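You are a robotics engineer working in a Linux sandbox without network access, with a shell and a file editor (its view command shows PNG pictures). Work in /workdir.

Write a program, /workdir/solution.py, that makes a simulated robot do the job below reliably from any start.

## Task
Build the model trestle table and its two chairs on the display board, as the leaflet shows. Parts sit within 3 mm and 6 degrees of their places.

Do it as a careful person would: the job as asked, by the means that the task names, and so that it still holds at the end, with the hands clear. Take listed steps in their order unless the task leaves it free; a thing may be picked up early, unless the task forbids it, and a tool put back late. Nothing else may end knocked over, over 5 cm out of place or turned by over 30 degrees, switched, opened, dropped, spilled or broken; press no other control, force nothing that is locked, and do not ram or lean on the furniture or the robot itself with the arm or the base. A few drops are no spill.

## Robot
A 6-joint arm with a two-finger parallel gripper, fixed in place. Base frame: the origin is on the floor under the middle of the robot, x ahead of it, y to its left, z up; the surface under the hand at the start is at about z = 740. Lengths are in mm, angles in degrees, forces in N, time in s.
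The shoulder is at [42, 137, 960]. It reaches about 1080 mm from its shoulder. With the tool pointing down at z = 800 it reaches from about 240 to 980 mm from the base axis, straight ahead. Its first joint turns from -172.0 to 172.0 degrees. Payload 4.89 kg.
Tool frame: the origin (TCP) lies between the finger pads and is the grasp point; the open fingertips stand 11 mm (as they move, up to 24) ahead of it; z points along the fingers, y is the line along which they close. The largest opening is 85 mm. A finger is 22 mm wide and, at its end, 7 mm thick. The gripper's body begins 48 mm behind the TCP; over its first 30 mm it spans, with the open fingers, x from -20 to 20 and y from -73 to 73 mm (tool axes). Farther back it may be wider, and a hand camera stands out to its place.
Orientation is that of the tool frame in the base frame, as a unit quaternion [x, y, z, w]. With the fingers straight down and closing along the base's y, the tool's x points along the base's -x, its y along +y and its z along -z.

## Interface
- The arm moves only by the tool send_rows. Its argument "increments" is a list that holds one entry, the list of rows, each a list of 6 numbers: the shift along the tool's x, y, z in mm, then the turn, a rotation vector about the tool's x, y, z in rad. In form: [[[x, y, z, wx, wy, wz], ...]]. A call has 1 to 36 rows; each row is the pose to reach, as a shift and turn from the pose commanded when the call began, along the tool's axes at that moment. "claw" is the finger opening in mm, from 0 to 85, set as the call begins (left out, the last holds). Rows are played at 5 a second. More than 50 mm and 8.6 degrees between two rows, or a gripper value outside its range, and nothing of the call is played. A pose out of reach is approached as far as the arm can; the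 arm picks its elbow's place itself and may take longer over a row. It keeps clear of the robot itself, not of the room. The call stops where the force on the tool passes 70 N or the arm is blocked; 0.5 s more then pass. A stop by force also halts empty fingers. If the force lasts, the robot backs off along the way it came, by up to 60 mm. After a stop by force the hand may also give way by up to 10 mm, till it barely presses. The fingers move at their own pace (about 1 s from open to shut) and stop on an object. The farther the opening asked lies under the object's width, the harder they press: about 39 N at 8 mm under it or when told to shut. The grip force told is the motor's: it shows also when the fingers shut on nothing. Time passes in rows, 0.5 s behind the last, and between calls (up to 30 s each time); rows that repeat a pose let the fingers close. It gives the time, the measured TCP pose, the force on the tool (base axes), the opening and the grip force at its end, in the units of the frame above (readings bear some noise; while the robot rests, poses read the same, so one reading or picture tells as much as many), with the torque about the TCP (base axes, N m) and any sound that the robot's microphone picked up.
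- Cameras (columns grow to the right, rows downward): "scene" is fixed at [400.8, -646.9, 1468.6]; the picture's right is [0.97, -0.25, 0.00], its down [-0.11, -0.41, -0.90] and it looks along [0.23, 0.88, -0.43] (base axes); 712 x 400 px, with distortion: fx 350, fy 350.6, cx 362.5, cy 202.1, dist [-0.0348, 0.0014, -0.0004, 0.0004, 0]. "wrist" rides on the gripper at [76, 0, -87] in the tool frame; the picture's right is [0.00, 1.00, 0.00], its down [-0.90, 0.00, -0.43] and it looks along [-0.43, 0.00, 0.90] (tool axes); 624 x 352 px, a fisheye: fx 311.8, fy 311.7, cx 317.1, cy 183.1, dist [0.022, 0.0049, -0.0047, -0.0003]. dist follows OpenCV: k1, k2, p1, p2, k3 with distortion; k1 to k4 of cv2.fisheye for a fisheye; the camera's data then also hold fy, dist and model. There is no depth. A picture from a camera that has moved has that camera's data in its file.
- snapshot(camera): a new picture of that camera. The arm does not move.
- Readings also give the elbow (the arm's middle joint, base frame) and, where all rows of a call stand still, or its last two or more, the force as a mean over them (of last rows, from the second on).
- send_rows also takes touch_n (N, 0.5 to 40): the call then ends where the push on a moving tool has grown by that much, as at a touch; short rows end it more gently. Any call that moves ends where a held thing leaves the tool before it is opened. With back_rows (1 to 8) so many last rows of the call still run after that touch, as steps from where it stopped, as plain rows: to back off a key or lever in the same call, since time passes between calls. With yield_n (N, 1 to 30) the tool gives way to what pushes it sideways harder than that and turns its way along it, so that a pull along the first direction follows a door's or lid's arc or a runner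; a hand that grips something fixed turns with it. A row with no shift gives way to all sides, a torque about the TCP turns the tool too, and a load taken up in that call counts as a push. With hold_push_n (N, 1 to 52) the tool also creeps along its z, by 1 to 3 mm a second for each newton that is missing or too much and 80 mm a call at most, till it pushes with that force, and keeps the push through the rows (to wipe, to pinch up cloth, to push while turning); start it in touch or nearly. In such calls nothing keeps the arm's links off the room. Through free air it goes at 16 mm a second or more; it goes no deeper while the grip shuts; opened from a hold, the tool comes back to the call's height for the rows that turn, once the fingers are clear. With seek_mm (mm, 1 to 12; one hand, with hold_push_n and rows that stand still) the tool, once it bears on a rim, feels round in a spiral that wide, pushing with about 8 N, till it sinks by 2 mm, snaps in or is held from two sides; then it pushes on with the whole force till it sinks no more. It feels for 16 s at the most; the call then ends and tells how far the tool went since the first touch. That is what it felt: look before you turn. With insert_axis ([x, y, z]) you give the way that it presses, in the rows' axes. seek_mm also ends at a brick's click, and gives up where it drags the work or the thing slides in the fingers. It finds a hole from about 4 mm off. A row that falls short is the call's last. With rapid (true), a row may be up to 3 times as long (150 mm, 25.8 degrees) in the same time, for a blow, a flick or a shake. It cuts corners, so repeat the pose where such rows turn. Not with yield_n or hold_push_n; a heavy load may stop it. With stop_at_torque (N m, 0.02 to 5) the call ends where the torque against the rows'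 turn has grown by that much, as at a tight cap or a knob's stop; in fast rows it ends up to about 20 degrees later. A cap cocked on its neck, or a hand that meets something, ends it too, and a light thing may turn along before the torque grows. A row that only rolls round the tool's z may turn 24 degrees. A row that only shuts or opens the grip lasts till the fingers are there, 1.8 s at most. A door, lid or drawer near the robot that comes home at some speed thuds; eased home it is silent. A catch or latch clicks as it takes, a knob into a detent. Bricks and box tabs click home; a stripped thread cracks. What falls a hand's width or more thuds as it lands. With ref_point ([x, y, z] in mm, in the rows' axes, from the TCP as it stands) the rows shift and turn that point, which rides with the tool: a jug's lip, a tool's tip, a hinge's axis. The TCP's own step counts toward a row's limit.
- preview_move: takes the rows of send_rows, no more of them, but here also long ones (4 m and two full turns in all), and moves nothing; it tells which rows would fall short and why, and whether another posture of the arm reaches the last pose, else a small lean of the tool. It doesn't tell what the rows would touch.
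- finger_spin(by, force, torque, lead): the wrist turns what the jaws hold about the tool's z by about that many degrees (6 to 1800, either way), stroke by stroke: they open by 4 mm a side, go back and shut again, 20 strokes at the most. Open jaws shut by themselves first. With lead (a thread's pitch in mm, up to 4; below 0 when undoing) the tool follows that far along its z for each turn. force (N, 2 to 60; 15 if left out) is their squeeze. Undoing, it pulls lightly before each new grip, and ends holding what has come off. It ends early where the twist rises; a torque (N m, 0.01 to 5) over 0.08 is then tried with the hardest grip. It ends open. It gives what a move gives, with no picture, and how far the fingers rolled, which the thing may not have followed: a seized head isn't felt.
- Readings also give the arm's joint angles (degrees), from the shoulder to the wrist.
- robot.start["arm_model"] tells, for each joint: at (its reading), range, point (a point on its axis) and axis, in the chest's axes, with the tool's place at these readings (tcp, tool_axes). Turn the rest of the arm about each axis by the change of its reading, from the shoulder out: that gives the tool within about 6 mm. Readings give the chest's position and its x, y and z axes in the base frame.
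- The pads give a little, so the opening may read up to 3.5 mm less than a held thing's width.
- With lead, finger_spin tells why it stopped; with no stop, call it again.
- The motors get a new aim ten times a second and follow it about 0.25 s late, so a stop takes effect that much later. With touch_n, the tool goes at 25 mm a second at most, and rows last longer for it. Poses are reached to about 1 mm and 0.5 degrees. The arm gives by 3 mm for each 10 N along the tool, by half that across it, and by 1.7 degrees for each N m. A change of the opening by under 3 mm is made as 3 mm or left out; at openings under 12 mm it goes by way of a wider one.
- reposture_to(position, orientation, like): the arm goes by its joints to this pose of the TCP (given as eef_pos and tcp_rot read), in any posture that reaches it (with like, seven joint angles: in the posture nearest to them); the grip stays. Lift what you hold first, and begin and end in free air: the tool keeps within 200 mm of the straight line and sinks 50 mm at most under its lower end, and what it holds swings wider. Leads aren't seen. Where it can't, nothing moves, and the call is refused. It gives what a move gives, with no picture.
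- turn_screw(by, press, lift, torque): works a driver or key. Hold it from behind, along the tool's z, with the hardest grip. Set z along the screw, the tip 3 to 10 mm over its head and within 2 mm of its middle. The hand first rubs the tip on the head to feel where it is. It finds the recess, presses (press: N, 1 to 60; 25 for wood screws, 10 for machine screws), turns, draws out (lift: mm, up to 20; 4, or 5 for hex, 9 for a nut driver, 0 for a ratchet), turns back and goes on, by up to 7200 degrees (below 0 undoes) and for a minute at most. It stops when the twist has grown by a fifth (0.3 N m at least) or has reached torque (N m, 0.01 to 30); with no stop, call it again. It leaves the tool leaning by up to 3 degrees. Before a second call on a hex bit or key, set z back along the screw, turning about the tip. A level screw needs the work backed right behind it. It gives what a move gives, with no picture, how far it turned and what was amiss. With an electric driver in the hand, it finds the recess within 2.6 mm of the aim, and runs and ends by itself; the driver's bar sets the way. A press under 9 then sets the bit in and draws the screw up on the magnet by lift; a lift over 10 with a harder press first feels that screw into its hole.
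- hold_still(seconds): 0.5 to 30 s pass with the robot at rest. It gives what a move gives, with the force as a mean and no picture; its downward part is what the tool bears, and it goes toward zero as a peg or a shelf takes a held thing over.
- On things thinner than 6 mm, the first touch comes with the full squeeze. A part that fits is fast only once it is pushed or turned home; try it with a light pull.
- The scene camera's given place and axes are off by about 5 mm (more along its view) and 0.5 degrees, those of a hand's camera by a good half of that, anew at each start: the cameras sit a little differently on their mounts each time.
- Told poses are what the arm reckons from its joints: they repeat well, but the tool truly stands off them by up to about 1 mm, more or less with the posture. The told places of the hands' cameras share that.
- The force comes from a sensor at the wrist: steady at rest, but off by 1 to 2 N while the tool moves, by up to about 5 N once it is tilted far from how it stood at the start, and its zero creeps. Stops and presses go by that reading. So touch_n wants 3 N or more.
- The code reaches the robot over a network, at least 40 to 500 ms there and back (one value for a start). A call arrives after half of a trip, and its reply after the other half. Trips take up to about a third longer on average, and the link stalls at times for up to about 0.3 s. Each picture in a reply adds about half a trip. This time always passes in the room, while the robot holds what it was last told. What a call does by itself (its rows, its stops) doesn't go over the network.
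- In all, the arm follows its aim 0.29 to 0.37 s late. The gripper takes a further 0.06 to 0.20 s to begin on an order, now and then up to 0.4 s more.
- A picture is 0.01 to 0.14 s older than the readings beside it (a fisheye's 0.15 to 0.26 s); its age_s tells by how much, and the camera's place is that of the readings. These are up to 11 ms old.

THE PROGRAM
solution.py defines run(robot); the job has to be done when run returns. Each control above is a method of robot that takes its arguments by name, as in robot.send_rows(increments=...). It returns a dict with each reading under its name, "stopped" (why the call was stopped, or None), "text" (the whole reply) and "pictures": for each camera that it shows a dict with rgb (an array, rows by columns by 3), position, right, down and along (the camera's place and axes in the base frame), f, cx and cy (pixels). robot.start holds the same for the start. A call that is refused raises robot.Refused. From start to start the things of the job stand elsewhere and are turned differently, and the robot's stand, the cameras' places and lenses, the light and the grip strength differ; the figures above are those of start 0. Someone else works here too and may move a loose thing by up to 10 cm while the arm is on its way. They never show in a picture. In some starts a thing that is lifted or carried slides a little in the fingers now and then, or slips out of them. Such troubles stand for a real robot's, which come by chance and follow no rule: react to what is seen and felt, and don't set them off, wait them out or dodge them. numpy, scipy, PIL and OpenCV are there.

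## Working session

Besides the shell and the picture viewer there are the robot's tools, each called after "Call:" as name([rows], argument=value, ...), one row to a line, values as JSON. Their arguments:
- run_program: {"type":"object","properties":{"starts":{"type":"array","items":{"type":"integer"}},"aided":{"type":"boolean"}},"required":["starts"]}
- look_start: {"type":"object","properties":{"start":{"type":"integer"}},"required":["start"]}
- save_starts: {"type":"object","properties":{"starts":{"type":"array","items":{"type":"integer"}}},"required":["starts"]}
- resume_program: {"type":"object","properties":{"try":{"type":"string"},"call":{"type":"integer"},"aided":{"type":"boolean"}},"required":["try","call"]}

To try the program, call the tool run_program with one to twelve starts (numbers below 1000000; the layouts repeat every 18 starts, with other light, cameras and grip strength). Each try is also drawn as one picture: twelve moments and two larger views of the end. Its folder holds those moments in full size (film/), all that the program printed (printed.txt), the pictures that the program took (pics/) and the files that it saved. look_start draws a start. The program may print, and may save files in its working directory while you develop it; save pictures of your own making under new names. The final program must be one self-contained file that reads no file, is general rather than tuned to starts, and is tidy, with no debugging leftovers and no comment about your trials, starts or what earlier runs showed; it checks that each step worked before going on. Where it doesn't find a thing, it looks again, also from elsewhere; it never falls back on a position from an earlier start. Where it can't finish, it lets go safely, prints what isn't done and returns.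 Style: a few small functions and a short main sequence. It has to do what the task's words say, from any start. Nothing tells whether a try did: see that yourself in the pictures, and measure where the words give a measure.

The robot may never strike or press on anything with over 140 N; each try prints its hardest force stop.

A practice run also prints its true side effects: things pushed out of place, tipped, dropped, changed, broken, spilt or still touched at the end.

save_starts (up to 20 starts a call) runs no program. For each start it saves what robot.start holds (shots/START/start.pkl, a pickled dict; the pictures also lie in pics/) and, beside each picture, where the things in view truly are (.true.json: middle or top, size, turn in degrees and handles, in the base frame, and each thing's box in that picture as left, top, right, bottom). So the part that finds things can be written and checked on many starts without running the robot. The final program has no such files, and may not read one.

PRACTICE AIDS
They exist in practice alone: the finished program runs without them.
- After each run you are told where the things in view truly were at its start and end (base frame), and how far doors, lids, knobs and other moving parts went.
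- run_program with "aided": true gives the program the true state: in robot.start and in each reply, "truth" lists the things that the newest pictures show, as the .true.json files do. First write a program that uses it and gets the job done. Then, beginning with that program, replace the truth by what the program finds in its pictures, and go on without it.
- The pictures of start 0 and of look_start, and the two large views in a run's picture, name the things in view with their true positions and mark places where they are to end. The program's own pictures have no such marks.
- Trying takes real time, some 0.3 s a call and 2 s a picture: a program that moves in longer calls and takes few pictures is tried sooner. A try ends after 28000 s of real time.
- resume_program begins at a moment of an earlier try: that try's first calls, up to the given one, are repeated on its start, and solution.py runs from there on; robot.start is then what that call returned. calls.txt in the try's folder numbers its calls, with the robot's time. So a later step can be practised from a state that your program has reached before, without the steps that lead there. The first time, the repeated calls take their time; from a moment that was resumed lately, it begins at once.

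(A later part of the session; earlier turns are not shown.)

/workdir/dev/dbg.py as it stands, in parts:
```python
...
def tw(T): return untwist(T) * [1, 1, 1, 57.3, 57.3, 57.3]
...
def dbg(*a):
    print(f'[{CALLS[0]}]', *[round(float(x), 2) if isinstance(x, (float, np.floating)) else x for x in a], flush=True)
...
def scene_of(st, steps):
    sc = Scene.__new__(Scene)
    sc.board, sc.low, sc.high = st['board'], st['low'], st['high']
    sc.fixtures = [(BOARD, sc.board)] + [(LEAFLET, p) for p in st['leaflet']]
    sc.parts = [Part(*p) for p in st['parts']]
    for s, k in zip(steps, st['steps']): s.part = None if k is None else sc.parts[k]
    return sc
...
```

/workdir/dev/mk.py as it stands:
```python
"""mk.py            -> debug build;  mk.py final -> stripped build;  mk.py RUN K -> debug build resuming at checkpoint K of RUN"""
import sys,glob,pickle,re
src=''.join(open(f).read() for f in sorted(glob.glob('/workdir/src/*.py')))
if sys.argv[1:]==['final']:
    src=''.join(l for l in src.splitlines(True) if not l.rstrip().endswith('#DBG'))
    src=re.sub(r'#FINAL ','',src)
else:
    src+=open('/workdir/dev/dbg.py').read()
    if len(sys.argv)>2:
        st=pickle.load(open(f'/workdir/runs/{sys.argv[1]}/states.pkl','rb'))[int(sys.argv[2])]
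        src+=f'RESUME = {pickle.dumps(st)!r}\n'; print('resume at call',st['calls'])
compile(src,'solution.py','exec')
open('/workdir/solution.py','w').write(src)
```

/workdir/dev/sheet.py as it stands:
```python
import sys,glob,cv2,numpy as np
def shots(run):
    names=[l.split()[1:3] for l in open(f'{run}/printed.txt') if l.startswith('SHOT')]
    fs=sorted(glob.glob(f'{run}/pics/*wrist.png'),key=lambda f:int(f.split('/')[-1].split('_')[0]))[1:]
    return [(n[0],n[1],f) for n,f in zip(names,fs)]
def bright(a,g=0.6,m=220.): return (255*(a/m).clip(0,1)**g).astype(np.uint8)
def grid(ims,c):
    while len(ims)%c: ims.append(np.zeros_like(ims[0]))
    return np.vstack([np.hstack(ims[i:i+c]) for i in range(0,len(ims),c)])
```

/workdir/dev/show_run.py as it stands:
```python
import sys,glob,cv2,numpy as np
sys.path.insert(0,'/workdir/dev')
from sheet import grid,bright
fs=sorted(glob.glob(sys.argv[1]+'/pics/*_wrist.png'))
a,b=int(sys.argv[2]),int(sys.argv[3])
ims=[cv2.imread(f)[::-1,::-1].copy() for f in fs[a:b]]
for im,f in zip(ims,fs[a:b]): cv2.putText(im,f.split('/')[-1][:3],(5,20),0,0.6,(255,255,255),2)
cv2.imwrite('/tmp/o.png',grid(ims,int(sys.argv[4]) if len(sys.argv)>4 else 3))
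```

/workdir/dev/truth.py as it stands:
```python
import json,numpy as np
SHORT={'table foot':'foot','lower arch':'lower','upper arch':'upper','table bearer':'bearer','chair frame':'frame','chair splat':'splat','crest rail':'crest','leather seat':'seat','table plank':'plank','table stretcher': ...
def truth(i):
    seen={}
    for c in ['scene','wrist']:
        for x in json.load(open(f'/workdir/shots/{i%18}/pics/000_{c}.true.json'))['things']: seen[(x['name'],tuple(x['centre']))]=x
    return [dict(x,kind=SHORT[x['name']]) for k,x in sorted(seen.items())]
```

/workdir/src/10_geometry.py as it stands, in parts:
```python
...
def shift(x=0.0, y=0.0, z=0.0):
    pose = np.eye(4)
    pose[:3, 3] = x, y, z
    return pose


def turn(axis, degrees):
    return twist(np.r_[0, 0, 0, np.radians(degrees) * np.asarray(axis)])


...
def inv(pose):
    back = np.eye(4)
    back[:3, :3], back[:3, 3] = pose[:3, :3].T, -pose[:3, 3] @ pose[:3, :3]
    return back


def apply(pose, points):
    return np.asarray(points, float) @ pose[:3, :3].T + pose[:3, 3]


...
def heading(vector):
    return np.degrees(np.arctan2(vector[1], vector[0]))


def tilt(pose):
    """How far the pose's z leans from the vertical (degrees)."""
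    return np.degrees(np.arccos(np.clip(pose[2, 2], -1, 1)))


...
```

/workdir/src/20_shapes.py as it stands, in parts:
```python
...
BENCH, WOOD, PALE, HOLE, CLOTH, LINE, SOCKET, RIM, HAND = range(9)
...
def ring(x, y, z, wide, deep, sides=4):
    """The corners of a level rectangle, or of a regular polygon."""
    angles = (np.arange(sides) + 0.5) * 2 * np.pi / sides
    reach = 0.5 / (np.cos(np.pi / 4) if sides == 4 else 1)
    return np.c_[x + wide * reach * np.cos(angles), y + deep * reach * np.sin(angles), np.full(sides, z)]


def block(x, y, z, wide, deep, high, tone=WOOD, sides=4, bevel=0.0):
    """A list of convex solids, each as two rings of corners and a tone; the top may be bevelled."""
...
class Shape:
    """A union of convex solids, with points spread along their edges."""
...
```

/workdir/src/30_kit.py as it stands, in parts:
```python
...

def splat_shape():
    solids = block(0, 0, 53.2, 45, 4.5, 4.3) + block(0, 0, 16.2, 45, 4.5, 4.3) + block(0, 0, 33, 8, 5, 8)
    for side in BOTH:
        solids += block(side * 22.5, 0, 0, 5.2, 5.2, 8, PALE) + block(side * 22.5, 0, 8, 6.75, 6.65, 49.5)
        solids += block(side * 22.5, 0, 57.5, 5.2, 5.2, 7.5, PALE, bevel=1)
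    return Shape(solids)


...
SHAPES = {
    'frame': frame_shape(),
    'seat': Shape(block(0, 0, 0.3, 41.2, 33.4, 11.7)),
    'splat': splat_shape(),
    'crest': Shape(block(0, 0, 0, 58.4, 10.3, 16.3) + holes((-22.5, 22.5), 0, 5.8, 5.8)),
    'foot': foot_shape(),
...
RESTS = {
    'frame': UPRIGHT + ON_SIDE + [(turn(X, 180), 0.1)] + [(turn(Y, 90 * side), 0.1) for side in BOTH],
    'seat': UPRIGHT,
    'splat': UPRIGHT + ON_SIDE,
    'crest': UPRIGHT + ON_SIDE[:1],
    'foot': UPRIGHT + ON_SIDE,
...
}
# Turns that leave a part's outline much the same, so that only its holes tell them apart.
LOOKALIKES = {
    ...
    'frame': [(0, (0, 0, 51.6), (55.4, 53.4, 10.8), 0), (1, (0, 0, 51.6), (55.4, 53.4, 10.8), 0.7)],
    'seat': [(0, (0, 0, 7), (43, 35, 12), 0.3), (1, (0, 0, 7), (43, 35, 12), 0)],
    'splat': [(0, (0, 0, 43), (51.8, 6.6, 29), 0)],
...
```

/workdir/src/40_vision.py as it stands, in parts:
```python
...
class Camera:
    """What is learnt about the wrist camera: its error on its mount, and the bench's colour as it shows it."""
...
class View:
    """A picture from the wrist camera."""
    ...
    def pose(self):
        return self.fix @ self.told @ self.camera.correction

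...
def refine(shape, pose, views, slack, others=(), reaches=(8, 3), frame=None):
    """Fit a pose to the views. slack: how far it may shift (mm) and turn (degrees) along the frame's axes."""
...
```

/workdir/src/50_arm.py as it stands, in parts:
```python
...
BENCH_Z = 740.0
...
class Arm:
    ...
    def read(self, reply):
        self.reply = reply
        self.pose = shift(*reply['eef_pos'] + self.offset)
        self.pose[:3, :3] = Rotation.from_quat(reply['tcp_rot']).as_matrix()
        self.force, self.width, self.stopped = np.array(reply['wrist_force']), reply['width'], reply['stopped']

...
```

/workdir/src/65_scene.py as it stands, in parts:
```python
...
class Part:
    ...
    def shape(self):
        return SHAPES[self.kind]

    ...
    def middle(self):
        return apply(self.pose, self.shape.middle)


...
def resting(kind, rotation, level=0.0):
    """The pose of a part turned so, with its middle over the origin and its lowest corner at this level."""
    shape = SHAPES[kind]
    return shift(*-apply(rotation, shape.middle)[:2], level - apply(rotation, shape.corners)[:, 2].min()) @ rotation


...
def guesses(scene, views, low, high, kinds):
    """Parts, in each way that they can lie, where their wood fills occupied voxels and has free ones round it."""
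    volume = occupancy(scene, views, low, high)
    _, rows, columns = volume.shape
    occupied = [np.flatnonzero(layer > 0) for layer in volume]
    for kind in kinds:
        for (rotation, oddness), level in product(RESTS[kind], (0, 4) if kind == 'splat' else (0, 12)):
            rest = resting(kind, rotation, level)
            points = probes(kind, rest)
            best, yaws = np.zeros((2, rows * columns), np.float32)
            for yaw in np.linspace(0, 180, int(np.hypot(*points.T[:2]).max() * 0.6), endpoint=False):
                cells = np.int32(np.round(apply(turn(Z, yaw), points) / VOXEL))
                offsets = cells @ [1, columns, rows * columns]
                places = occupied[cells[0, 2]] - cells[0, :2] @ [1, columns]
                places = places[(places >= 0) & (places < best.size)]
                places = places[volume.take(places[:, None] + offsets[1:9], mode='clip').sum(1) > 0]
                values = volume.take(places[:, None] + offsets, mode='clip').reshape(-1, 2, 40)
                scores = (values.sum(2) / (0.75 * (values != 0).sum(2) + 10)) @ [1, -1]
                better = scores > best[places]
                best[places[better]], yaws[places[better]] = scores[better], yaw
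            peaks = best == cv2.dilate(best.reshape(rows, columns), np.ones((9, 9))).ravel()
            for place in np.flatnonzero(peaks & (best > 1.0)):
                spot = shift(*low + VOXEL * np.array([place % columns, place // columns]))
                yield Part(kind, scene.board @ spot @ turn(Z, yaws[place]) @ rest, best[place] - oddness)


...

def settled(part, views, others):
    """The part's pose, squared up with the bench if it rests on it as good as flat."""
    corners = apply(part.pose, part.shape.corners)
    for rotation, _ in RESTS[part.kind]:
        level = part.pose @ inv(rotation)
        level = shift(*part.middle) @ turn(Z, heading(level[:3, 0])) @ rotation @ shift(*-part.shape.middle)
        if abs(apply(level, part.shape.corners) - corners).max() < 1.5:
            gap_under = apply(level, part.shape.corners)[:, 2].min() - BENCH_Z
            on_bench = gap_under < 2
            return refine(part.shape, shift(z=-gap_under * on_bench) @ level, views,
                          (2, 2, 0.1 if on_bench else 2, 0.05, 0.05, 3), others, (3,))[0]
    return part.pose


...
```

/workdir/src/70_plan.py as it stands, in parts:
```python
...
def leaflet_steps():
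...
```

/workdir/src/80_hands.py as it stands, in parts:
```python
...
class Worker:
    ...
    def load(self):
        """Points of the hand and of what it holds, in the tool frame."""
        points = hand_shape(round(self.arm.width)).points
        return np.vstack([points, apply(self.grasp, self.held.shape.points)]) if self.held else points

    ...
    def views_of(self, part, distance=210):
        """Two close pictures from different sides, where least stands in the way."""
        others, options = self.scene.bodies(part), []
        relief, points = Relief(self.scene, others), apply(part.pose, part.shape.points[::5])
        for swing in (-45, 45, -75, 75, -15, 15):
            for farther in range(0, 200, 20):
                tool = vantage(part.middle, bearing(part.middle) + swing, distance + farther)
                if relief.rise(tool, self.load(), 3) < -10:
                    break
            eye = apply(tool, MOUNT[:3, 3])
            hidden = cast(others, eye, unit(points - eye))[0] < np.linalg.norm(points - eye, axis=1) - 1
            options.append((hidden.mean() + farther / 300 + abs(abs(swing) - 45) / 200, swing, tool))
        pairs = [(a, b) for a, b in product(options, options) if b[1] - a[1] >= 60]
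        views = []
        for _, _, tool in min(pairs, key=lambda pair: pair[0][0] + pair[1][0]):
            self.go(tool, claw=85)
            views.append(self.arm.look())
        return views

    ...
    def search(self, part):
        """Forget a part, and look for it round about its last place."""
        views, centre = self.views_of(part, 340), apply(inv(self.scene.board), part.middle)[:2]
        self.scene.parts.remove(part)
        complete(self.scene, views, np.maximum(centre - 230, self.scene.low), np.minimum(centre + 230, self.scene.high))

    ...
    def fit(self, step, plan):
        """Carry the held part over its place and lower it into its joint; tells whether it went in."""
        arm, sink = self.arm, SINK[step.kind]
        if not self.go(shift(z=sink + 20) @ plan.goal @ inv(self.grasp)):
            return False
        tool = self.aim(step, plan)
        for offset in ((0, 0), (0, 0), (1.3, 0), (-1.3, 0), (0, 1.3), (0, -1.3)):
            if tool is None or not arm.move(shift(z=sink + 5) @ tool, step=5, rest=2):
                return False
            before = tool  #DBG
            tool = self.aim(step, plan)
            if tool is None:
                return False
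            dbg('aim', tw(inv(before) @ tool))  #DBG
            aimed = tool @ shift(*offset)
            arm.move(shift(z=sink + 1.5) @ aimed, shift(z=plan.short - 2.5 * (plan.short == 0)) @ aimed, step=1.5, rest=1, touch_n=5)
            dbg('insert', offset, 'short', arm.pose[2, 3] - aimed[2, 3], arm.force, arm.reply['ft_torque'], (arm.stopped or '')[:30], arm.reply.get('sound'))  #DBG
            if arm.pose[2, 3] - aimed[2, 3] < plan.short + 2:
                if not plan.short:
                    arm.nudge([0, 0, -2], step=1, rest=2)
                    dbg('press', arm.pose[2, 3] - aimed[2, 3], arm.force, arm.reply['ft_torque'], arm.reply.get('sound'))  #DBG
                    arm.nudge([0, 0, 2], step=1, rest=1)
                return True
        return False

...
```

Call:
resume_program(try="011_start13", call=36)

```text
start 13: the program crashed; ended at 232 s after 77 calls; force stops 0; side effects: chair seat0 is still touched; picture: runs/012_start13/film.png
truly, at the start (base frame, mm): table foot middle [632.0, 190.0, 750.0], turned 137.0 degrees; lower arch middle [601.0, 254.0, 766.0], turned 140.0 degrees; upper arch middle [716.0, 463.0, 759.0], turned -144.0 degrees; table bearer middle [340.0, 360.0, 760.0], turned 32.0 degrees; chair frame middle [865.0, 155.0, 769.0], turned 37.0 degrees; chair splat middle [730.0, 370.0, 776.0], turned -50.0 degrees; crest rail middle [615.0, 71.0, 748.0], turned -139.0 degrees; leather seat middle [745.0, 166.0, 747.0], turned 44.0 degrees; table foot middle [459.0, 263.0, 750.0], turned -51.0 degrees; lower arch middle [723.0, 74.0, 766.0], turned -130.0 degrees; upper arch middle [844.0, 371.0, 759.0], turned -149.0 degrees; table bearer middle [381.0, 385.0, 760.0], turned 32.0 degrees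; chair frame middle [724.0, 543.0, 769.0], turned 126.0 degrees; chair splat middle [792.0, 297.0, 776.0], turned -50.0 degrees; crest rail middle [917.0, 115.0, 748.0], turned 71.0 degrees; leather seat middle [555.0, 197.0, 747.0], turned 139.0 degrees
truly, at the end (base frame, mm): table foot middle [632.0, 190.0, 750.0], turned 137.0 degrees; lower arch middle [601.0, 254.0, 766.0], turned 140.0 degrees; upper arch middle [716.0, 463.0, 759.0], turned -144.0 degrees; table bearer middle [340.0, 360.0, 760.0], turned 32.0 degrees; chair frame middle [519.0, 572.0, 778.0], turned -45.0 degrees; chair splat middle [730.0, 370.0, 776.0], turned -50.0 degrees; crest rail middle [615.0, 71.0, 748.0], turned -139.0 degrees; leather seat middle [517.0, 568.0, 811.0], turned -45.0 degrees; table foot middle [459.0, 263.0, 750.0], turned -51.0 degrees; lower arch middle [723.0, 74.0, 766.0], turned -130.0 degrees; upper arch middle [844.0, 371.0, 759.0], turned -149.0 degrees; table bearer middle [381.0, 385.0, 760.0], turned 32.0 degrees; chair frame middle [601.0, 491.0, 777.0], turned -45.0 degrees; chair splat middle [792.0, 297.0, 776.0], turned -50.0 degrees; crest rail middle [917.0, 115.0, 748.0], turned 71.0 degrees; table stretcher middle [137.0, 574.0, 756.0], turned -39.0 degrees
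.32 -0.   -0.02 -0.   -0.01] 0.69
[95] held [ 0.03  0.45  0.17 -0.03  0.75 -0.1 ] 0.62
[95] under frame [-0.11  0.23 -0.    0.   -0.01 -0.  ] 0.58
[97] fix [ 0.28 -0.44 -0.04 -0.04 -0.    0.01] 0.69
[97] held [-0.1   0.13  0.03 -0.    0.15 -0.06] 0.65
[97] under frame [ 0.26  0.1   0.01  0.    0.   -0.03] 0.61
[97] aim [ 0.33  0.08  0.02  0.02 -0.15  0.01]
[98] insert (0, 0) short 2.85 [ 0.6 -0.2  0.4] [0.07, 0.09, 0.0] stopped in row 9: the force on None
[100] fix [ 0.08 -0.3   0.11 -0.04 -0.01 -0.01] 0.69
[100] held [-0.03  0.02  0.02  0.01  0.03 -0.02] 0.65
[100] under frame [ 0.08  0.03  0.02 -0.    0.02  0.15] 0.63
[100] aim [ 0.32 -0.13 -0.15 -0.01 -0.03  0.19]
[101] insert (0, 0) short 2.76 [ 0.6 -0.2  0.2] [0.0, 0.07, 0.01] stopped in row 9: the force on None
[103] fix [ 0.27 -0.23  0.09 -0.04 -0.01 -0.  ] 0.69
[103] held [-0.01  0.02  0.01 -0.01  0.03  0.03] 0.67
[103] under frame [-0.22  0.02  0.    0.01 -0.01 -0.03] 0.6
[103] aim [-0.41 -0.08  0.02  0.01 -0.03 -0.07]
[104] insert (1.3, 0) short 2.69 [ 0.7 -0.2  0.2] [0.01, 0.08, 0.02] stopped in row 8: the force on None
[106] fix [ 0.08 -0.25  0.06 -0.03 -0.   -0.03] 0.69
[106] held [ 0.   -0.    0.    0.   -0.01 -0.01] 0.66
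[106] under frame [ 0.06  0.02  0.01  0.    0.01 -0.05] 0.58
[106] aim [ 0.26  0.04  0.03 -0.01  0.   -0.02]
[107] insert (-1.3, 0) short 5.25 [ 0.9  0.  -0.2] [-0.03, 0.14, -0.01] stopped in row 6: the force on None
[109] fix [ 0.17 -0.52  0.07 -0.03 -0.   -0.  ] 0.69
[109] held [ 0.01  0.05 -0.01  0.01  0.02  0.03] 0.68
[109] under frame [-0.14  0.03  0.01  0.01  0.    0.04] 0.55
[109] aim [-0.25  0.24  0.01 -0.01 -0.02 -0.02]
[110] insert (0, 1.3) short 4.46 [ 0.1 -0.1 -0.3] [0.01, 0.03, 0.01] stopped in row 7: the force on None
[112] fix [ 0.17 -0.64  0.08 -0.04 -0.02 -0.02] 0.68
[112] held [-0.02 -0.01 -0.01 -0.    0.05  0.04] 0.65
[112] under frame [ 0.03  0.24 -0.    0.01 -0.    0.08] 0.6
[112] aim [ 0.06  0.36 -0.01  0.02 -0.04  0.05]
[113] insert (0, -1.3) short 3.38 [ 0.5  1.  -0.1] [0.1, 0.11, 0.06] stopped in row 7: the force on None
Traceback (most recent call last):
  File "solution.py", line 1307, in run
    build(worker, step)
    ~~~~~^^^^^^^^^^^^^^
  File "solution.py", line 1292, in build
    raise Trouble('no fit')
<run_path>.Trouble: no fit
```

```bash
cd /workdir; head -50 runs/012_start13/printed.txt | cut -c1-170; ls runs/012_start13/pics | grep wrist.png | tr '\n' ' '; python dev/show_run.py runs/012_start13 -14 -5 3
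```

```text
[36] === step 0 cpu 0
[40] inspect frame [-0.48 -0.12  0.19 -0.14  0.36 -0.25] 0.81 z 0.02 tilt 0.0
[40] plan frame [   0.      0.     65.78  127.29 -127.29    0.  ] 55.4 69.4 2.02 0.0
[42] pregrasp [-0.73 -0.36  0.12  0.07 -0.04  0.07] 0.67
[43] down [-0.22  0.75 -0.24 -0.3   0.07 -0.07] [ 0.1 -0.3  0. ] None
[44] grip 55.4 56.0 42.2 [ 0.5 -0.4  0.5]
[47] fix [-0.05 -0.25  0.15  0.03  0.03  0.02] 0.72
[47] held [ 0.19  0.72 -0.1   0.35  0.07  0.04] 0.73
[49] fix [-0.12 -0.01  0.22  0.02  0.03  0.01] 0.71
[49] held [ 0.03  0.07 -0.03  0.1  -0.05 -0.02] 0.69
[49] aim [ 0.05 -0.31 -0.04 -0.08  0.05  0.03]
[50] insert (0, 0) short -0.24 [-0.1 -0.2  0.1] [0.02, 0.05, 0.01] stopped in row 10: the force o None
[51] press -0.24 [-0.3  0.   3.6] [0.03, 0.18, 0.01] None
[55] fix [-0.04 -0.08  0.1   0.02  0.03  0.02] 0.71
[55] verify [ 0.26 -0.41  0.18 -0.11 -0.    0.09] 0.64
[55] VERIFIED True
[55] === step 1 cpu 4
[59] inspect frame [ 0.86  0.16  0.16  0.59 -0.61  0.36] 0.76 z -0.01 tilt 0.0
[59] plan frame [  0.     0.    65.21   0.   180.01   0.  ] 53.4 67.4 2.63 0.0
[61] pregrasp [-0.4   0.66 -0.   -0.01 -0.06 -0.21] 0.61
[62] down [-0.43  0.55 -0.07 -0.21 -0.09  0.1 ] [ 0.6 -0.1  0.2] None
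[63] grip 53.4 54.0 41.0 [ 0.5 -0.6  0.5]
[66] fix [ 0.46 -0.45  0.16 -0.03  0.02 -0.  ] 0.67
[66] held [ 0.05  0.72 -0.42  0.52  0.21  0.18] 0.68
[68] fix [ 0.16 -0.28  0.13 -0.03  0.02  0.04] 0.65
[68] held [ 0.02  0.05 -0.03  0.06 -0.06 -0.  ] 0.68
[68] aim [ 0.27 -0.21  0.06 -0.05  0.06 -0.04]
[69] insert (0, 0) short -0.18 [ 0.  -0.3  1.1] [-0.03, 0.02, 0.02] stopped in row 10: the force o None
[70] press -0.28 [ 0.5 -0.1  5.5] [-0.24, 0.16, 0.0] None
[74] fix [ 0.09 -0.48 -0.05 -0.04 -0.01 -0.  ] 0.67
[74] verify [-0.27  0.3   0.23 -0.02 -0.02 -0.17] 0.61
[74] VERIFIED True
[74] === step 2 cpu 7
[78] inspect seat [ 0.3   0.86  3.96 10.53 -1.83 -0.07] 0.67 z 4.74 tilt 10.58
[78] plan seat [  0.     0.    28.11   0.   180.01   0.  ] 35 49 2.24 0.0
[80] pregrasp [-1.3   0.64 -0.16  0.05  0.24  1.31] 0.45
[81] down [ 0.47 -0.23 -0.09  0.33 -0.06  0.2 ] [-0.4 -0.1  0. ] None
[82] grip 35 25.2 0.1 [-0.3 -0.3  1.7]
[88] inspect seat [ 0.05 -0.06  2.45 -0.55  1.26 -0.26] 0.63 z 3.29 tilt 0.0
[88] plan seat [  0.     0.    28.11   0.   180.01   0.  ] 35 49 1.69 0.0
[90] pregrasp [-1.36  0.03 -0.2   0.    0.    0.01] 0.61
[91] down [-0.96 -0.29 -0.53 -0.1  -0.05 -0.05] [0.5 0.2 0. ] None
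[92] grip 35 34.7 37.7 [ 0.6 -0.3  0.3]
[95] fix [ 0.24 -0.32 -0.   -0.02 -0.   -0.01] 0.69
[95] held [ 0.03  0.45  0.17 -0.03  0.75 -0.1 ] 0.62
[95] under frame [-0.11  0.23 -0.    0.   -0.01 -0.  ] 0.58
[97] fix [ 0.28 -0.44 -0.04 -0.04 -0.    0.01] 0.69
[97] held [-0.1   0.13  0.03 -0.    0.15 -0.06] 0.65
[97] under frame [ 0.26  0.1   0.01  0.    0.   -0.03] 0.61
[97] aim [ 0.33  0.08  0.02  0.02 -0.15  0.01]
046_wrist.png 049_wrist.png 051_wrist.png 055_wrist.png 062_wrist.png 064_wrist.png 072_wrist.png 074_wrist.png 077_wrist.png 079_wrist.png 086_wrist.png 088_wrist.png 095_wrist.png 098_wrist.png 100_wrist.png 103_wrist.png 110_wrist.png 113_wrist.png 115_wrist.png 121_wrist.png 123_wrist.png 127_wrist.png 130_wrist.png 133_wrist.png 137_wrist.png 140_wrist.png 
```

View /tmp/o.png

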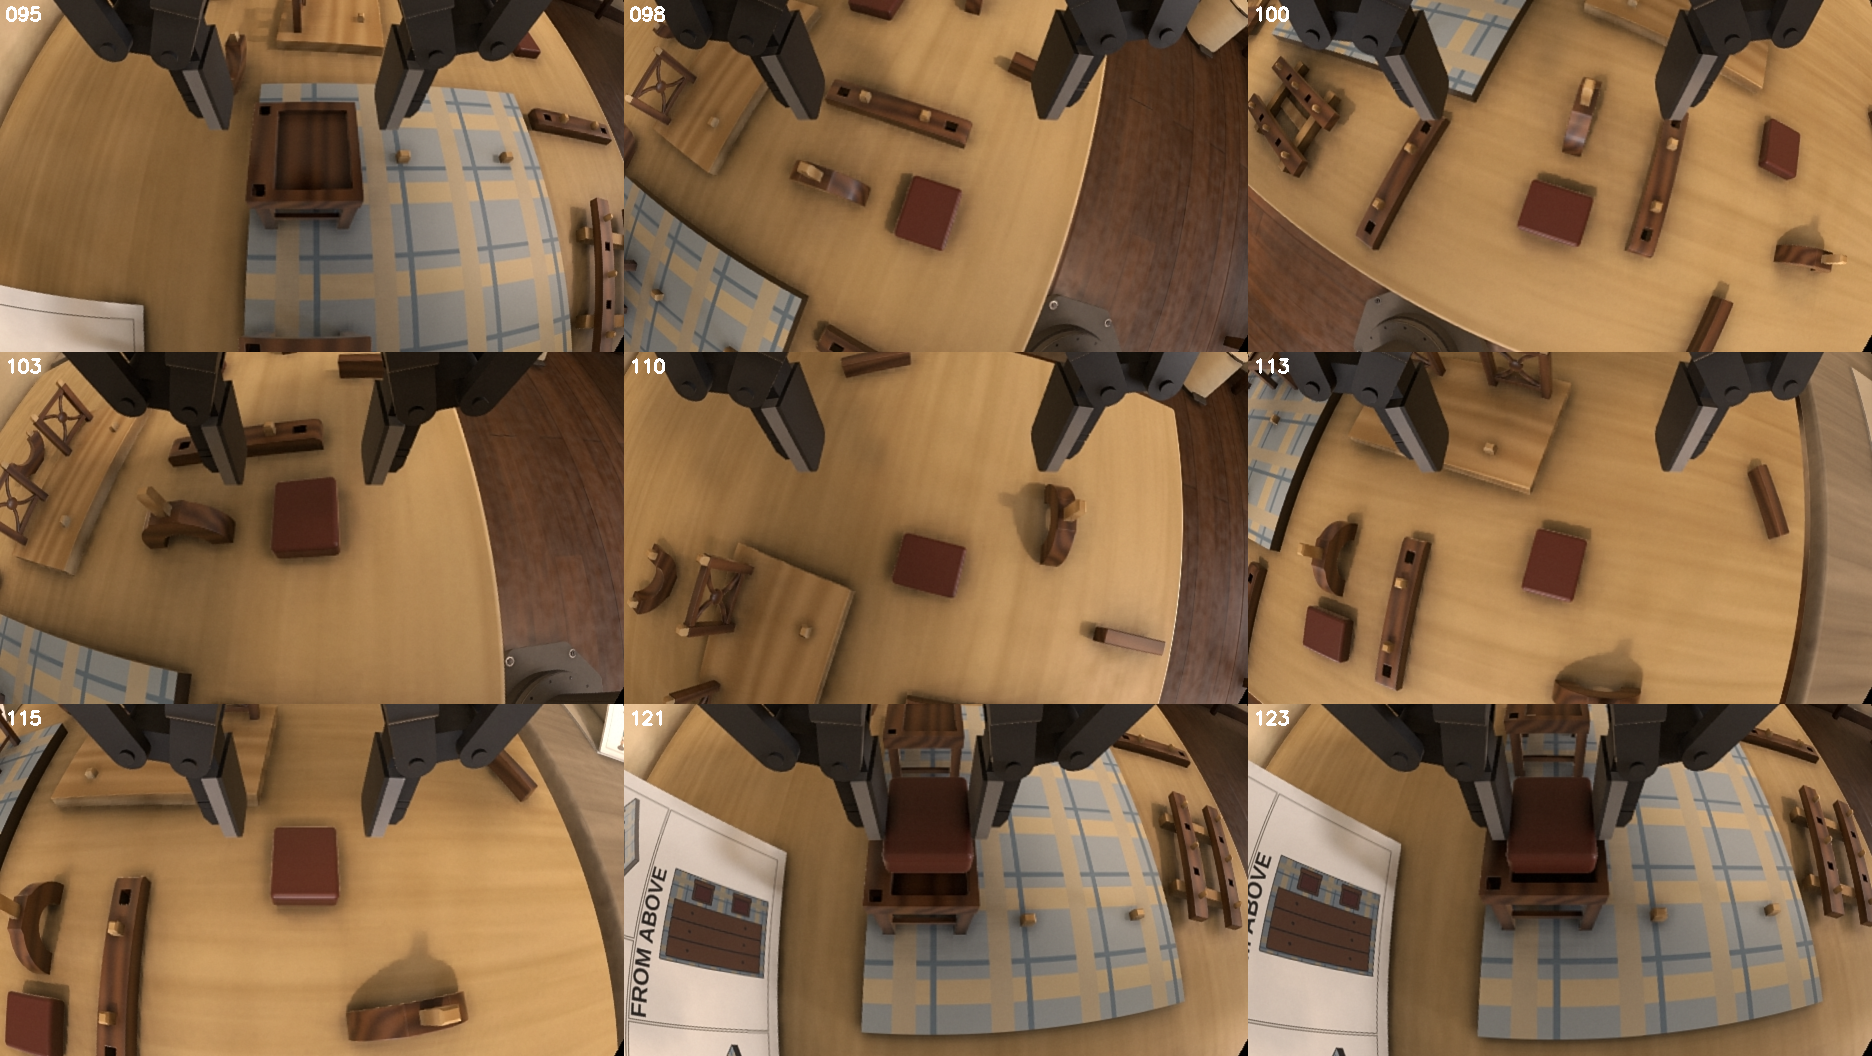

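```bash
cd /workdir && python - <<'EOF'
import sys; sys.path.insert(0,'dev')
from truth import truth
seen=set()
for x in truth(13):
    if x['kind'] not in seen: seen.add(x['kind']); print({k:v for k,v in x.items() if k not in('box',)})
import cv2,numpy as np
ims=[]
for n,(u,v) in (('103',(306,166)),('115',(306,162)),('121',(306,125)),('098',(305,213))):
    im=cv2.imread(f'runs/012_start13/pics/{n}_wrist.png')[::-1,::-1]
    c=im[v-65:v+65,u-65:u+65].astype(np.float32); c=255*(c/255)**0.6
    ims.append(cv2.resize(c.astype(np.uint8),None,fx=3.5,fy=3.5,interpolation=cv2.INTER_CUBIC))
cv2.imwrite('/tmp/o.png',np.hstack(ims))
EOF
cat dev/measure.py dev/m5.py | head -80
```

```text
{'name': 'chair frame', 'centre': [724.0, 543.0, 769.0], 'size': [56.0, 54.0, 57.0], 'yaw': 126.0, 'tilt': 0, 'foot_top_z': [740.0, 797.0], 'kind': 'frame'}
{'name': 'chair splat', 'centre': [730.0, 370.0, 776.0], 'size': [52.0, 7.0, 65.0], 'yaw': -50.0, 'tilt': 0, 'foot_top_z': [744.0, 809.0], 'kind': 'splat'}
{'name': 'crest rail', 'centre': [615.0, 71.0, 748.0], 'size': [59.0, 11.0, 17.0], 'yaw': -139.0, 'tilt': 0, 'foot_top_z': [740.0, 757.0], 'kind': 'crest'}
{'name': 'leather seat', 'centre': [555.0, 197.0, 747.0], 'size': [43.0, 35.0, 14.0], 'yaw': 139.0, 'tilt': 0, 'foot_top_z': [740.0, 754.0], 'kind': 'seat'}
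{'name': 'lower arch', 'centre': [601.0, 254.0, 766.0], 'size': [14.0, 59.0, 52.0], 'yaw': 140.0, 'tilt': 0, 'foot_top_z': [740.0, 791.0], 'kind': 'lower'}
{'name': 'table bearer', 'centre': [340.0, 360.0, 760.0], 'size': [16.0, 128.0, 17.0], 'yaw': 32.0, 'tilt': 0, 'foot_top_z': [752.0, 769.0], 'kind': 'bearer'}
{'name': 'table foot', 'centre': [459.0, 263.0, 750.0], 'size': [18.0, 112.0, 20.0], 'yaw': -51.0, 'tilt': 0, 'foot_top_z': [740.0, 760.0], 'kind': 'foot'}
{'name': 'upper arch', 'centre': [716.0, 463.0, 759.0], 'size': [14.0, 60.0, 38.0], 'yaw': -144.0, 'tilt': 0, 'foot_top_z': [740.0, 778.0], 'kind': 'upper'}
from lib import *
S=shots('runs/005_start5'); V={f[-13:-10]:View(load(f),85,np.eye(4)) for n,az,f in S}
names={f[-13:-10]:n for n,az,f in S}
def P(x,y,z,yaw): return shift(x,y,z)@turn(Z,yaw)
objs=dict(board=('board',P(503.6,550.8,740,-45),['268','273','279','252','257','246']),
 foot=('foot',P(533,307,740,155),None),lower=('lower',P(408,337,740,104),None),upper=('upper',P(614,182,740,42),None),
 bearer=('bearer',P(325,419,752,139),None),frame=('frame',P(772,231,740,48),None),splat=('splat',P(737,444,744,-45),None),
 crest=('crest',P(651,243,740,-19),None),seat=('seat',P(864,197,740,-137),None),
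 stretcher=('stretcher',P(184,648,752,-35),['246','252','257','262','284']),plank=('plank',P(230,713,752,-35),['246','252','257','262','284','289','295']))
objs={k:[v[0],v[1],v[2] or [i for i,n in names.items() if n.split('_')[0]==k]] for k,v in objs.items()}
def calib(keys,C,reach,spreads):
    E=[];own=[]
    for j,k in enumerate(keys):
        n,T,vs=objs[k]; sh=Shape(build(n))
        for i in vs:
            V[i].pose=V[i].told@C; E.append(Edges(V[i],sh,T,[],reach)); own.append(j)
    def loc(x): 
        c=inv(C@twist(x[:6])); Ts=[objs[k][1]@twist(x[6+6*j:12+6*j]) for j,k in enumerate(keys)]
        return [c@inv(e.view.told)@Ts[j] for e,j in zip(E,own)]
    x=solve(E,loc,np.zeros(6+6*len(keys)),np.array([5,5,5,.01,.01,.01]+[2,2,.3,.002,.002,.03]*len(keys)),spreads)
    for j,k in enumerate(keys): objs[k][1]=objs[k][1]@twist(x[6+6*j:12+6*j])
    return C@twist(x[:6])
if __name__=='__main__':
    C=shift(-4,0,0)
    for s in (-4,4):
        C=shift(s,0,0); sc=0
        for k in ['foot','lower','frame','crest']:
            n,T,vs=objs[k]; sh=Shape(build(n))
            for i in vs:
                V[i].pose=V[i].told@C; e=Edges(V[i],sh,T,[],6); sc+=e.match(inv(V[i].pose)@T,2)[1].sum()
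        print(s,sc)
from measure import *
C,objs,N,DD=pickle.load(open('tmp/m4.pkl','rb'))
for i,v in V.items(): v.pose=v.told@C@N[i]
def ortho(v,T,o,ex,ey,w,h,s,g=5):
    xs=np.arange(-w/2,w/2,1/s); ys=np.arange(h/2,-h/2,-1/s)
    P=apply(T,np.array(o,float)+xs[None,:,None]*np.array(ex)+ys[:,None,None]*np.array(ey))
    uv=v.pixels(P).astype(np.float32); a=bright(cv2.remap(v.rgb[:,:,::-1].copy(),uv[...,0],uv[...,1],cv2.INTER_CUBIC))
    for x in range(-50,51,g):
        for y in range(-50,51,g):
            cv2.circle(a,(int(round((x+w/2)*s)),int(round((h/2-y)*s))),2 if x==0 or y==0 else 1,(0,0,255) if x==0 or y==0 else (0,200,0),-1)
    return a
T=objs['board'][1]
ims=[ortho(V[i],T,(x,y,13.7),X,Y,25,25,12) for i,x,y in [('268',-78,10),('273',-78,10),('279',78,10),('273',-78,-72),('279',78,-72)]]
ims+=[ortho(V['257'],T,(-78,-75,19),X,Z,25,25,12),ortho(V['252'],T,(-81,-72,19),-Y,Z,25,25,12),ortho(V['252'],T,(-81,10,19),-Y,Z,25,25,12)]
T=objs['bearer'][1]
ims+=[ortho(V['099'],T,(x,0,10),-X,Z,25,25,12) for x in (46,-46)]
T=objs['seat'][1]
ims+=[ortho(V['235'],T,(20,0,7),Y,Z,50,50,6),ortho(V['230'],T,(0,-16,7),X,Z,50,50,6)]
T=objs['splat'][1]
ims+=[ortho(V['177'],T,(0,-3,35),X,Z,75,75,4),ortho(V['171'],T,(-26,0,55),-Y,Z,25,25,12)]
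T=objs['frame'][1]
ims+=[ortho(V['154'],T,(-27,0,25),-Y,Z,60,60,5)]
cv2.imwrite('tmp/a.png',grid(ims,5))
```

View /tmp/o.png

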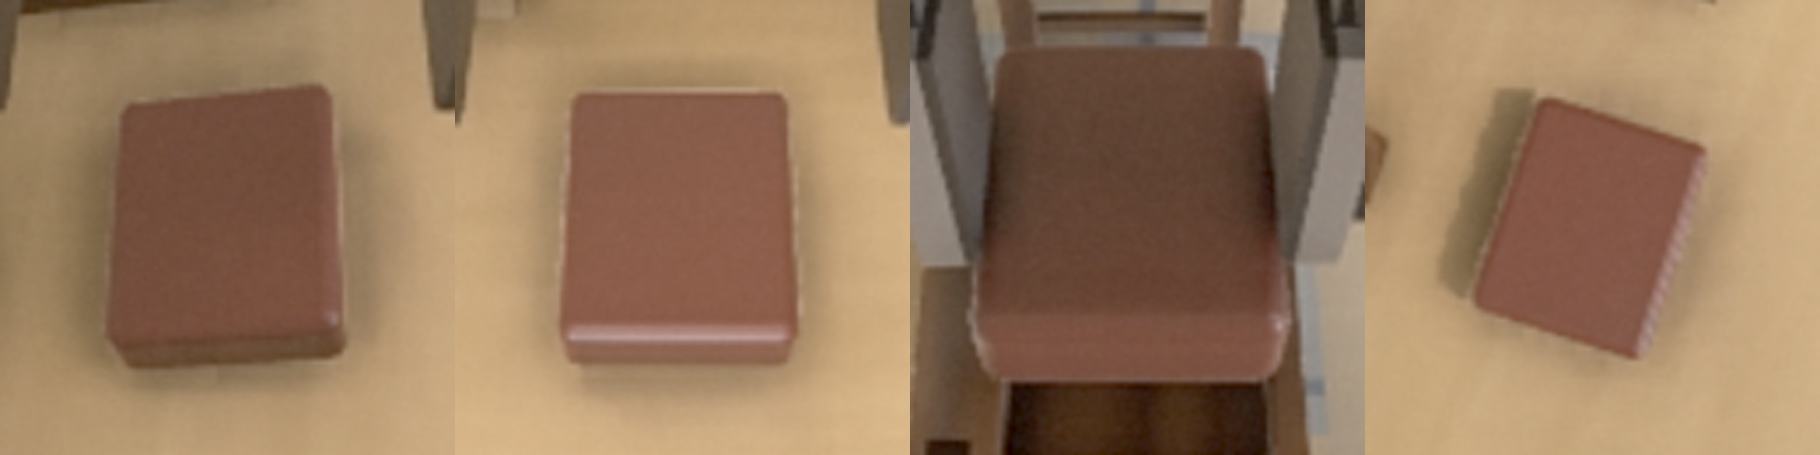

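```bash
cd /workdir && cat >> dev/lib.py <<'EOF'
def run_state(run,k=-1):
    st=pickle.load(open(f'/workdir/runs/{run}/states.pkl','rb'))[k]; steps=leaflet_steps()
    cam=Camera(); cam.correction,cam.tint=st['correction'],st['tint']
    return scene_of(st,steps),steps,cam
def pic(run,n,cam,opening=85): return View(load(f'/workdir/runs/{run}/pics/{int(n):03d}_wrist.png'),opening,cam)
EOF
cat > /tmp/s.py <<'EOF'
import sys; sys.path.insert(0,'/workdir/dev')
from lib import *
run='012_start13'; sc,steps,cam=run_state(run)
def seat(w,d,h,c,c0):
    R=[ring(0,0,z,w-2*i,d-2*i) for z,i in ((0,c0),(c0,0),(h-c,0),(h,c))]
    return Shape([(a,b,WOOD) for a,b in zip(R,R[1:])])
for dims in [(43,35,14,2,2),(43,35,14,2,1),(43,35,14,2.5,.1),(42.6,34.6,13.8,2,2),(42.6,34.6,13.8,1.5,1.5),(43,35,14,2.5,2.5)]:
    sh=seat(*dims); out=[]
    for c,yaw,ns in (((555,197),139,(98,100,103)),((745,166),44,(110,113,115))):
        vs=[pic(run,n,cam,85 if k<2 else 49) for k,n in enumerate(ns)]
        p0=shift(*c,740)@turn(Z,yaw)
        for v in (vs[:2],vs):
            p,q=refine(sh,p0,v,(4,4,4,4,6,6),reaches=(6,3,3)); out.append((tw(inv(p0)@p)[:5].round(1).tolist(),round(float(q),2)))
    print(dims,*out)
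EOF
python /tmp/s.py
```

```text
(43, 35, 14, 2, 2) ([1.2, -0.3, -2.4, -7.6, 1.6], 0.68) ([1.7, 0.3, 0.1, -4.4, -1.9], 0.55) ([-1.0, 0.4, -2.3, -3.3, 2.8], 0.69) ([1.8, 0.5, -4.4, -2.1, -0.1], 0.7)
(43, 35, 14, 2, 1) ([1.2, -0.3, -2.4, -7.6, 1.3], 0.67) ([1.4, -0.1, -0.4, -6.1, -0.5], 0.56) ([-1.1, 0.4, -2.3, -3.1, 3.1], 0.68) ([1.8, 0.6, -4.1, -1.9, 0.5], 0.71)
(43, 35, 14, 2.5, 0.1) ([1.2, -0.2, -1.9, -7.6, 1.3], 0.67) ([1.8, 0.1, 0.5, -6.0, -2.6], 0.55) ([-1.1, 0.5, -1.8, -3.0, 3.2], 0.68) ([1.8, 0.6, -3.5, -1.9, 0.9], 0.7)
(42.6, 34.6, 13.8, 2, 2) ([1.3, 1.3, -0.2, 1.2, 1.8], 0.7) ([1.6, 0.8, 0.6, -0.4, -1.2], 0.61) ([-1.1, 1.1, -0.8, 1.1, 3.1], 0.69) ([0.5, 0.7, -1.9, -1.1, -0.1], 0.66)
(42.6, 34.6, 13.8, 1.5, 1.5) ([1.3, 1.3, -0.7, 1.2, 1.6], 0.7) ([1.7, 1.0, 0.4, -0.0, -1.8], 0.62) ([-1.2, 0.6, -1.3, -1.8, 3.4], 0.69) ([1.5, 0.7, -3.9, -1.1, 0.4], 0.72)
(43, 35, 14, 2.5, 2.5) ([1.1, 1.2, -1.3, 0.6, 3.3], 0.68) ([1.5, 0.9, 0.5, -0.8, -0.7], 0.55) ([-1.0, 0.3, -1.8, -3.7, 2.4], 0.68) ([2.0, 0.9, -4.3, -0.2, -2.2], 0.67)
```

```bash
cd /workdir && cat > dev/ed.py <<'EOF'
def sub(path, old, new, count=1):
    path='/workdir/src/'+path if '/' not in path else path
    s=open(path).read(); assert old in s, (path, old); open(path,'w').write(s.replace(old,new,count))
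def subdef(path, start, new, end=None):
    """replace from the line starting with `start` up to the next def at the same indent (or `end`)"""
    import re
    path='/workdir/src/'+path
    s=open(path).read(); a=s.index(start); ind=a-s.rfind('\n',0,a)-1; a-=ind
    if end: b=s.index(end,a+1)
    else:
        m=re.compile(r'\n+(?= {0,%d}\S)'%ind).search(s,a+ind+1); b=m.start()+1 if m else len(s)
    open(path,'w').write(s[:a]+new+s[b:])
EOF
python - <<'EOF'
import sys; sys.path.insert(0,'/workdir/dev')
from ed import *
sub('30_kit.py',"def splat_shape():",'''def seat_shape():
    rings = [ring(0, 0, z, 42.6 - 2 * inset, 34.6 - 2 * inset) for z, inset in ((0, 2), (2, 0), (11.8, 0), (13.8, 2))]
    return Shape([(a, b, WOOD) for a, b in zip(rings, rings[1:])])


def splat_shape():''')
sub('30_kit.py',"Shape(block(0, 0, 0.3, 41.2, 33.4, 11.7))","seat_shape()")
sub('30_kit.py',"(43, 35, 12), 0.3), (1, (0, 0, 7), (43, 35, 12), 0)]","(43, 35, 11), 0.3), (1, (0, 0, 7), (43, 35, 11), 0)]")
sub('30_kit.py',"# Turns that leave","LEVELS = {kind: (0, 4) if kind == 'splat' else (0, 12) for kind in SHAPES}     # on the bench, or in a jig or rack\n# Turns that leave")
sub('65_scene.py',"(0, 4) if kind == 'splat' else (0, 12)):","LEVELS[kind]):")
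subdef('65_scene.py','def settled','''def settled(part, views, others):
    """The part's pose, squared up with the bench or a rack if it lies there as good as flat."""
    heights, rests = apply(part.pose, part.shape.corners)[:, 2], []
    for (rotation, _), level in product(RESTS[part.kind], LEVELS[part.kind]):
        yaw = heading((part.pose @ inv(rotation))[:3, 0])
        rests.append(shift(*part.middle[:2], BENCH_Z) @ turn(Z, yaw) @ resting(part.kind, rotation, level))
    misses = [abs(apply(rest, part.shape.corners)[:, 2] - heights).max() for rest in rests]
    dbg('settle', min(misses), tilt(part.pose), heights.min() - BENCH_Z)  #DBG
    if min(misses) > 4:
        return part.pose
    return refine(part.shape, rests[np.argmin(misses)], views, (2, 2, 0.01, 0.01, 0.01, 3), others, (4, 3))[0]
''')
sub('80_hands.py',"(-45, 45, -75, 75, -15, 15)","(-60, 60, -90, 90, -30, 30)")
sub('80_hands.py',"distance + farther)","distance + farther, -4)")
sub('80_hands.py',"abs(abs(swing) - 45)","abs(abs(swing) - 60)")
sub('80_hands.py',"b[1] - a[1] >= 60","b[1] - a[1] >= 90")
sub('80_hands.py',"dbg('insert', offset, 'short', arm.pose[2, 3] - aimed[2, 3],","dbg('insert', offset, 'err', tw(inv(aimed) @ arm.pose),")
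sub('80_hands.py',"(arm.stopped or '')[:30]","(arm.stopped or '')[:18]")
EOF
python dev/mk.py 012_start13 2
```

```text
resume at call 74
```

Call:
resume_program(try="012_start13", call=74)

```text
start 13: the program crashed; ended at 886 s after 317 calls; force stops 0; side effects: none; picture: runs/013_start13/film.png
truly, at the start (base frame, mm): table foot middle [632.0, 190.0, 750.0], turned 137.0 degrees; lower arch middle [601.0, 254.0, 766.0], turned 140.0 degrees; upper arch middle [716.0, 463.0, 759.0], turned -144.0 degrees; table bearer middle [340.0, 360.0, 760.0], turned 32.0 degrees; chair frame middle [865.0, 155.0, 769.0], turned 37.0 degrees; chair splat middle [730.0, 370.0, 776.0], turned -50.0 degrees; crest rail middle [615.0, 71.0, 748.0], turned -139.0 degrees; leather seat middle [745.0, 166.0, 747.0], turned 44.0 degrees; table foot middle [459.0, 263.0, 750.0], turned -51.0 degrees; lower arch middle [723.0, 74.0, 766.0], turned -130.0 degrees; upper arch middle [844.0, 371.0, 759.0], turned -149.0 degrees; table bearer middle [381.0, 385.0, 760.0], turned 32.0 degrees; chair frame middle [724.0, 543.0, 769.0], turned 126.0 degrees; chair splat middle [792.0, 297.0, 776.0], turned -50.0 degrees; crest rail middle [917.0, 115.0, 748.0], turned 71.0 degrees; leather seat middle [555.0, 197.0, 747.0], turned 139.0 degrees
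truly, at the end (base frame, mm): table foot middle [540.0, 401.0, 764.0], turned 135.0 degrees; lower arch middle [430.0, 512.0, 792.0], turned 135.0 degrees; table bearer middle [429.0, 512.0, 843.0], turned -45.0 degrees; chair frame middle [519.0, 573.0, 777.0], turned -45.0 degrees; chair splat middle [535.0, 588.0, 830.0], turned -45.0 degrees; crest rail middle [535.0, 588.0, 864.0], turned -45.0 degrees; leather seat middle [598.0, 488.0, 809.0], turned -45.0 degrees; table foot middle [430.0, 511.0, 764.0], turned -45.0 degrees; upper arch middle [429.0, 512.0, 824.0], turned -45.0 degrees; table bearer middle [540.0, 401.0, 843.0], turned -46.0 degrees; chair frame middle [601.0, 491.0, 777.0], turned -45.0 degrees; chair splat middle [616.0, 506.0, 830.0], turned -45.0 degrees; crest rail middle [616.0, 507.0, 864.0], turned 135.0 degrees; leather seat middle [517.0, 570.0, 809.0], turned 135.0 degrees; table stretcher middle [485.0, 457.0, 800.0], turned 135.0 degrees; table plank middle [485.0, 457.0, 848.0], turned 135.0 degrees
one
[361] press -0.03 [-0.6 -0.5  4.1] [0.0, 0.03, 0.03] None
[365] fix [-0.05 -0.09  0.08 -0.   -0.   -0.  ] 0.72
[365] verify [ 0.36 -0.53 -0.51 -0.1  -0.12 -0.01] 0.79
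[365] VERIFIED True
[365] === step 17 cpu 57
[369] settle 1.4 1.0 12.25
[369] inspect plank [-0.42 -1.73 -1.12 -0.08 -0.1  -0.61] 0.59 z 12.0 tilt 0.0
[369] plan plank [  0.     0.    20.35 180.01  -0.     0.  ] 43.7 57.7 1.94 0.0
[371] pregrasp [ 0.02 -0.77  0.15 -0.    0.02  0.08] 0.62
[372] down [ 0.54  0.12  0.43 -0.18  0.2  -0.03] [ 0.2 -0.3 -0.4] None
[373] grip 43.7 44.5 41.4 [-0.1  0.  -0.9]
[376] fix [ 0.1  -0.45 -0.17 -0.01 -0.    0.  ] 0.7
[376] held [ 0.15  0.49 -0.32 -0.06  0.77  0.19] 0.64
[376] under bearer [-0.43  0.06 -0.02  0.    0.   -0.01] 0.78
[376] under bearer [-0.06 -0.01 -0.    0.   -0.   -0.  ] 0.18
[378] fix [-0.03 -0.43 -0.17 -0.02 -0.01  0.03] 0.67
[378] held [ 0.22  0.13 -0.31 -0.04 -0.13 -0.1 ] 0.68
[378] under bearer [ 0.07  0.01 -0.02  0.    0.    0.03] 0.78
[378] under bearer [-0.08  0.01 -0.01 -0.   -0.    0.01] 0.23
[378] aim [-0.06 -0.13  0.29  0.04  0.14  0.09]
[379] insert (0, 0) err [-0.02  0.7  -5.29  0.23 -0.83  0.17] [0.  0.  0.2] [0.02, -0.01, 0.01] stopped in row 10: None
[381] fix [ 0.22 -0.44 -0.08  0.    0.   -0.01] 0.68
[381] held [ 0.26  0.03 -0.15 -0.   -1.19 -0.  ] 0.7
[381] under bearer [-0.48 -0.15 -0.02  0.01  0.   -0.02] 0.78
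[381] under bearer [-0.13  0.02 -0.01 -0.   -0.    0.02] 0.3
[381] aim [-0.75 -0.1   0.06 -0.01  1.18 -0.01]
[382] insert (0, 0) err [-0.4   0.57 -1.31  0.12  0.4   0.08] [ 0.2 -0.2 -0.4] [0.04, -0.05, 0.0] stopped in row 13: None
[383] press 1.2 [ 0.1 -0.9  2. ] [0.11, -0.02, -0.01] None
[387] fix [-0.02 -0.36 -0.26 -0.01 -0.01 -0.  ] 0.68
[387] verify [-0.22 -0.37  1.87  0.08 -0.34 -0.05] 0.79
[387] VERIFIED True
[387] === step 18 cpu 71
[391] settle 1.36 0.83 11.61
[391] inspect plank [-0.44  0.64 -0.74 -0.22 -0.12  0.02] 0.56 z 12.0 tilt 0.0
Traceback (most recent call last):
  File "solution.py", line 1312, in run
    build(worker, step)
    ~~~~~^^^^^^^^^^^^^^
  File "solution.py", line 1294, in build
    dbg('plan', step.kind, tw(plan.grip), plan.width, plan.opening, plan.cost, plan.short)  #DBG
                              ^^^^^^^^^
AttributeError: 'NoneType' object has no attribute 'grip'
```

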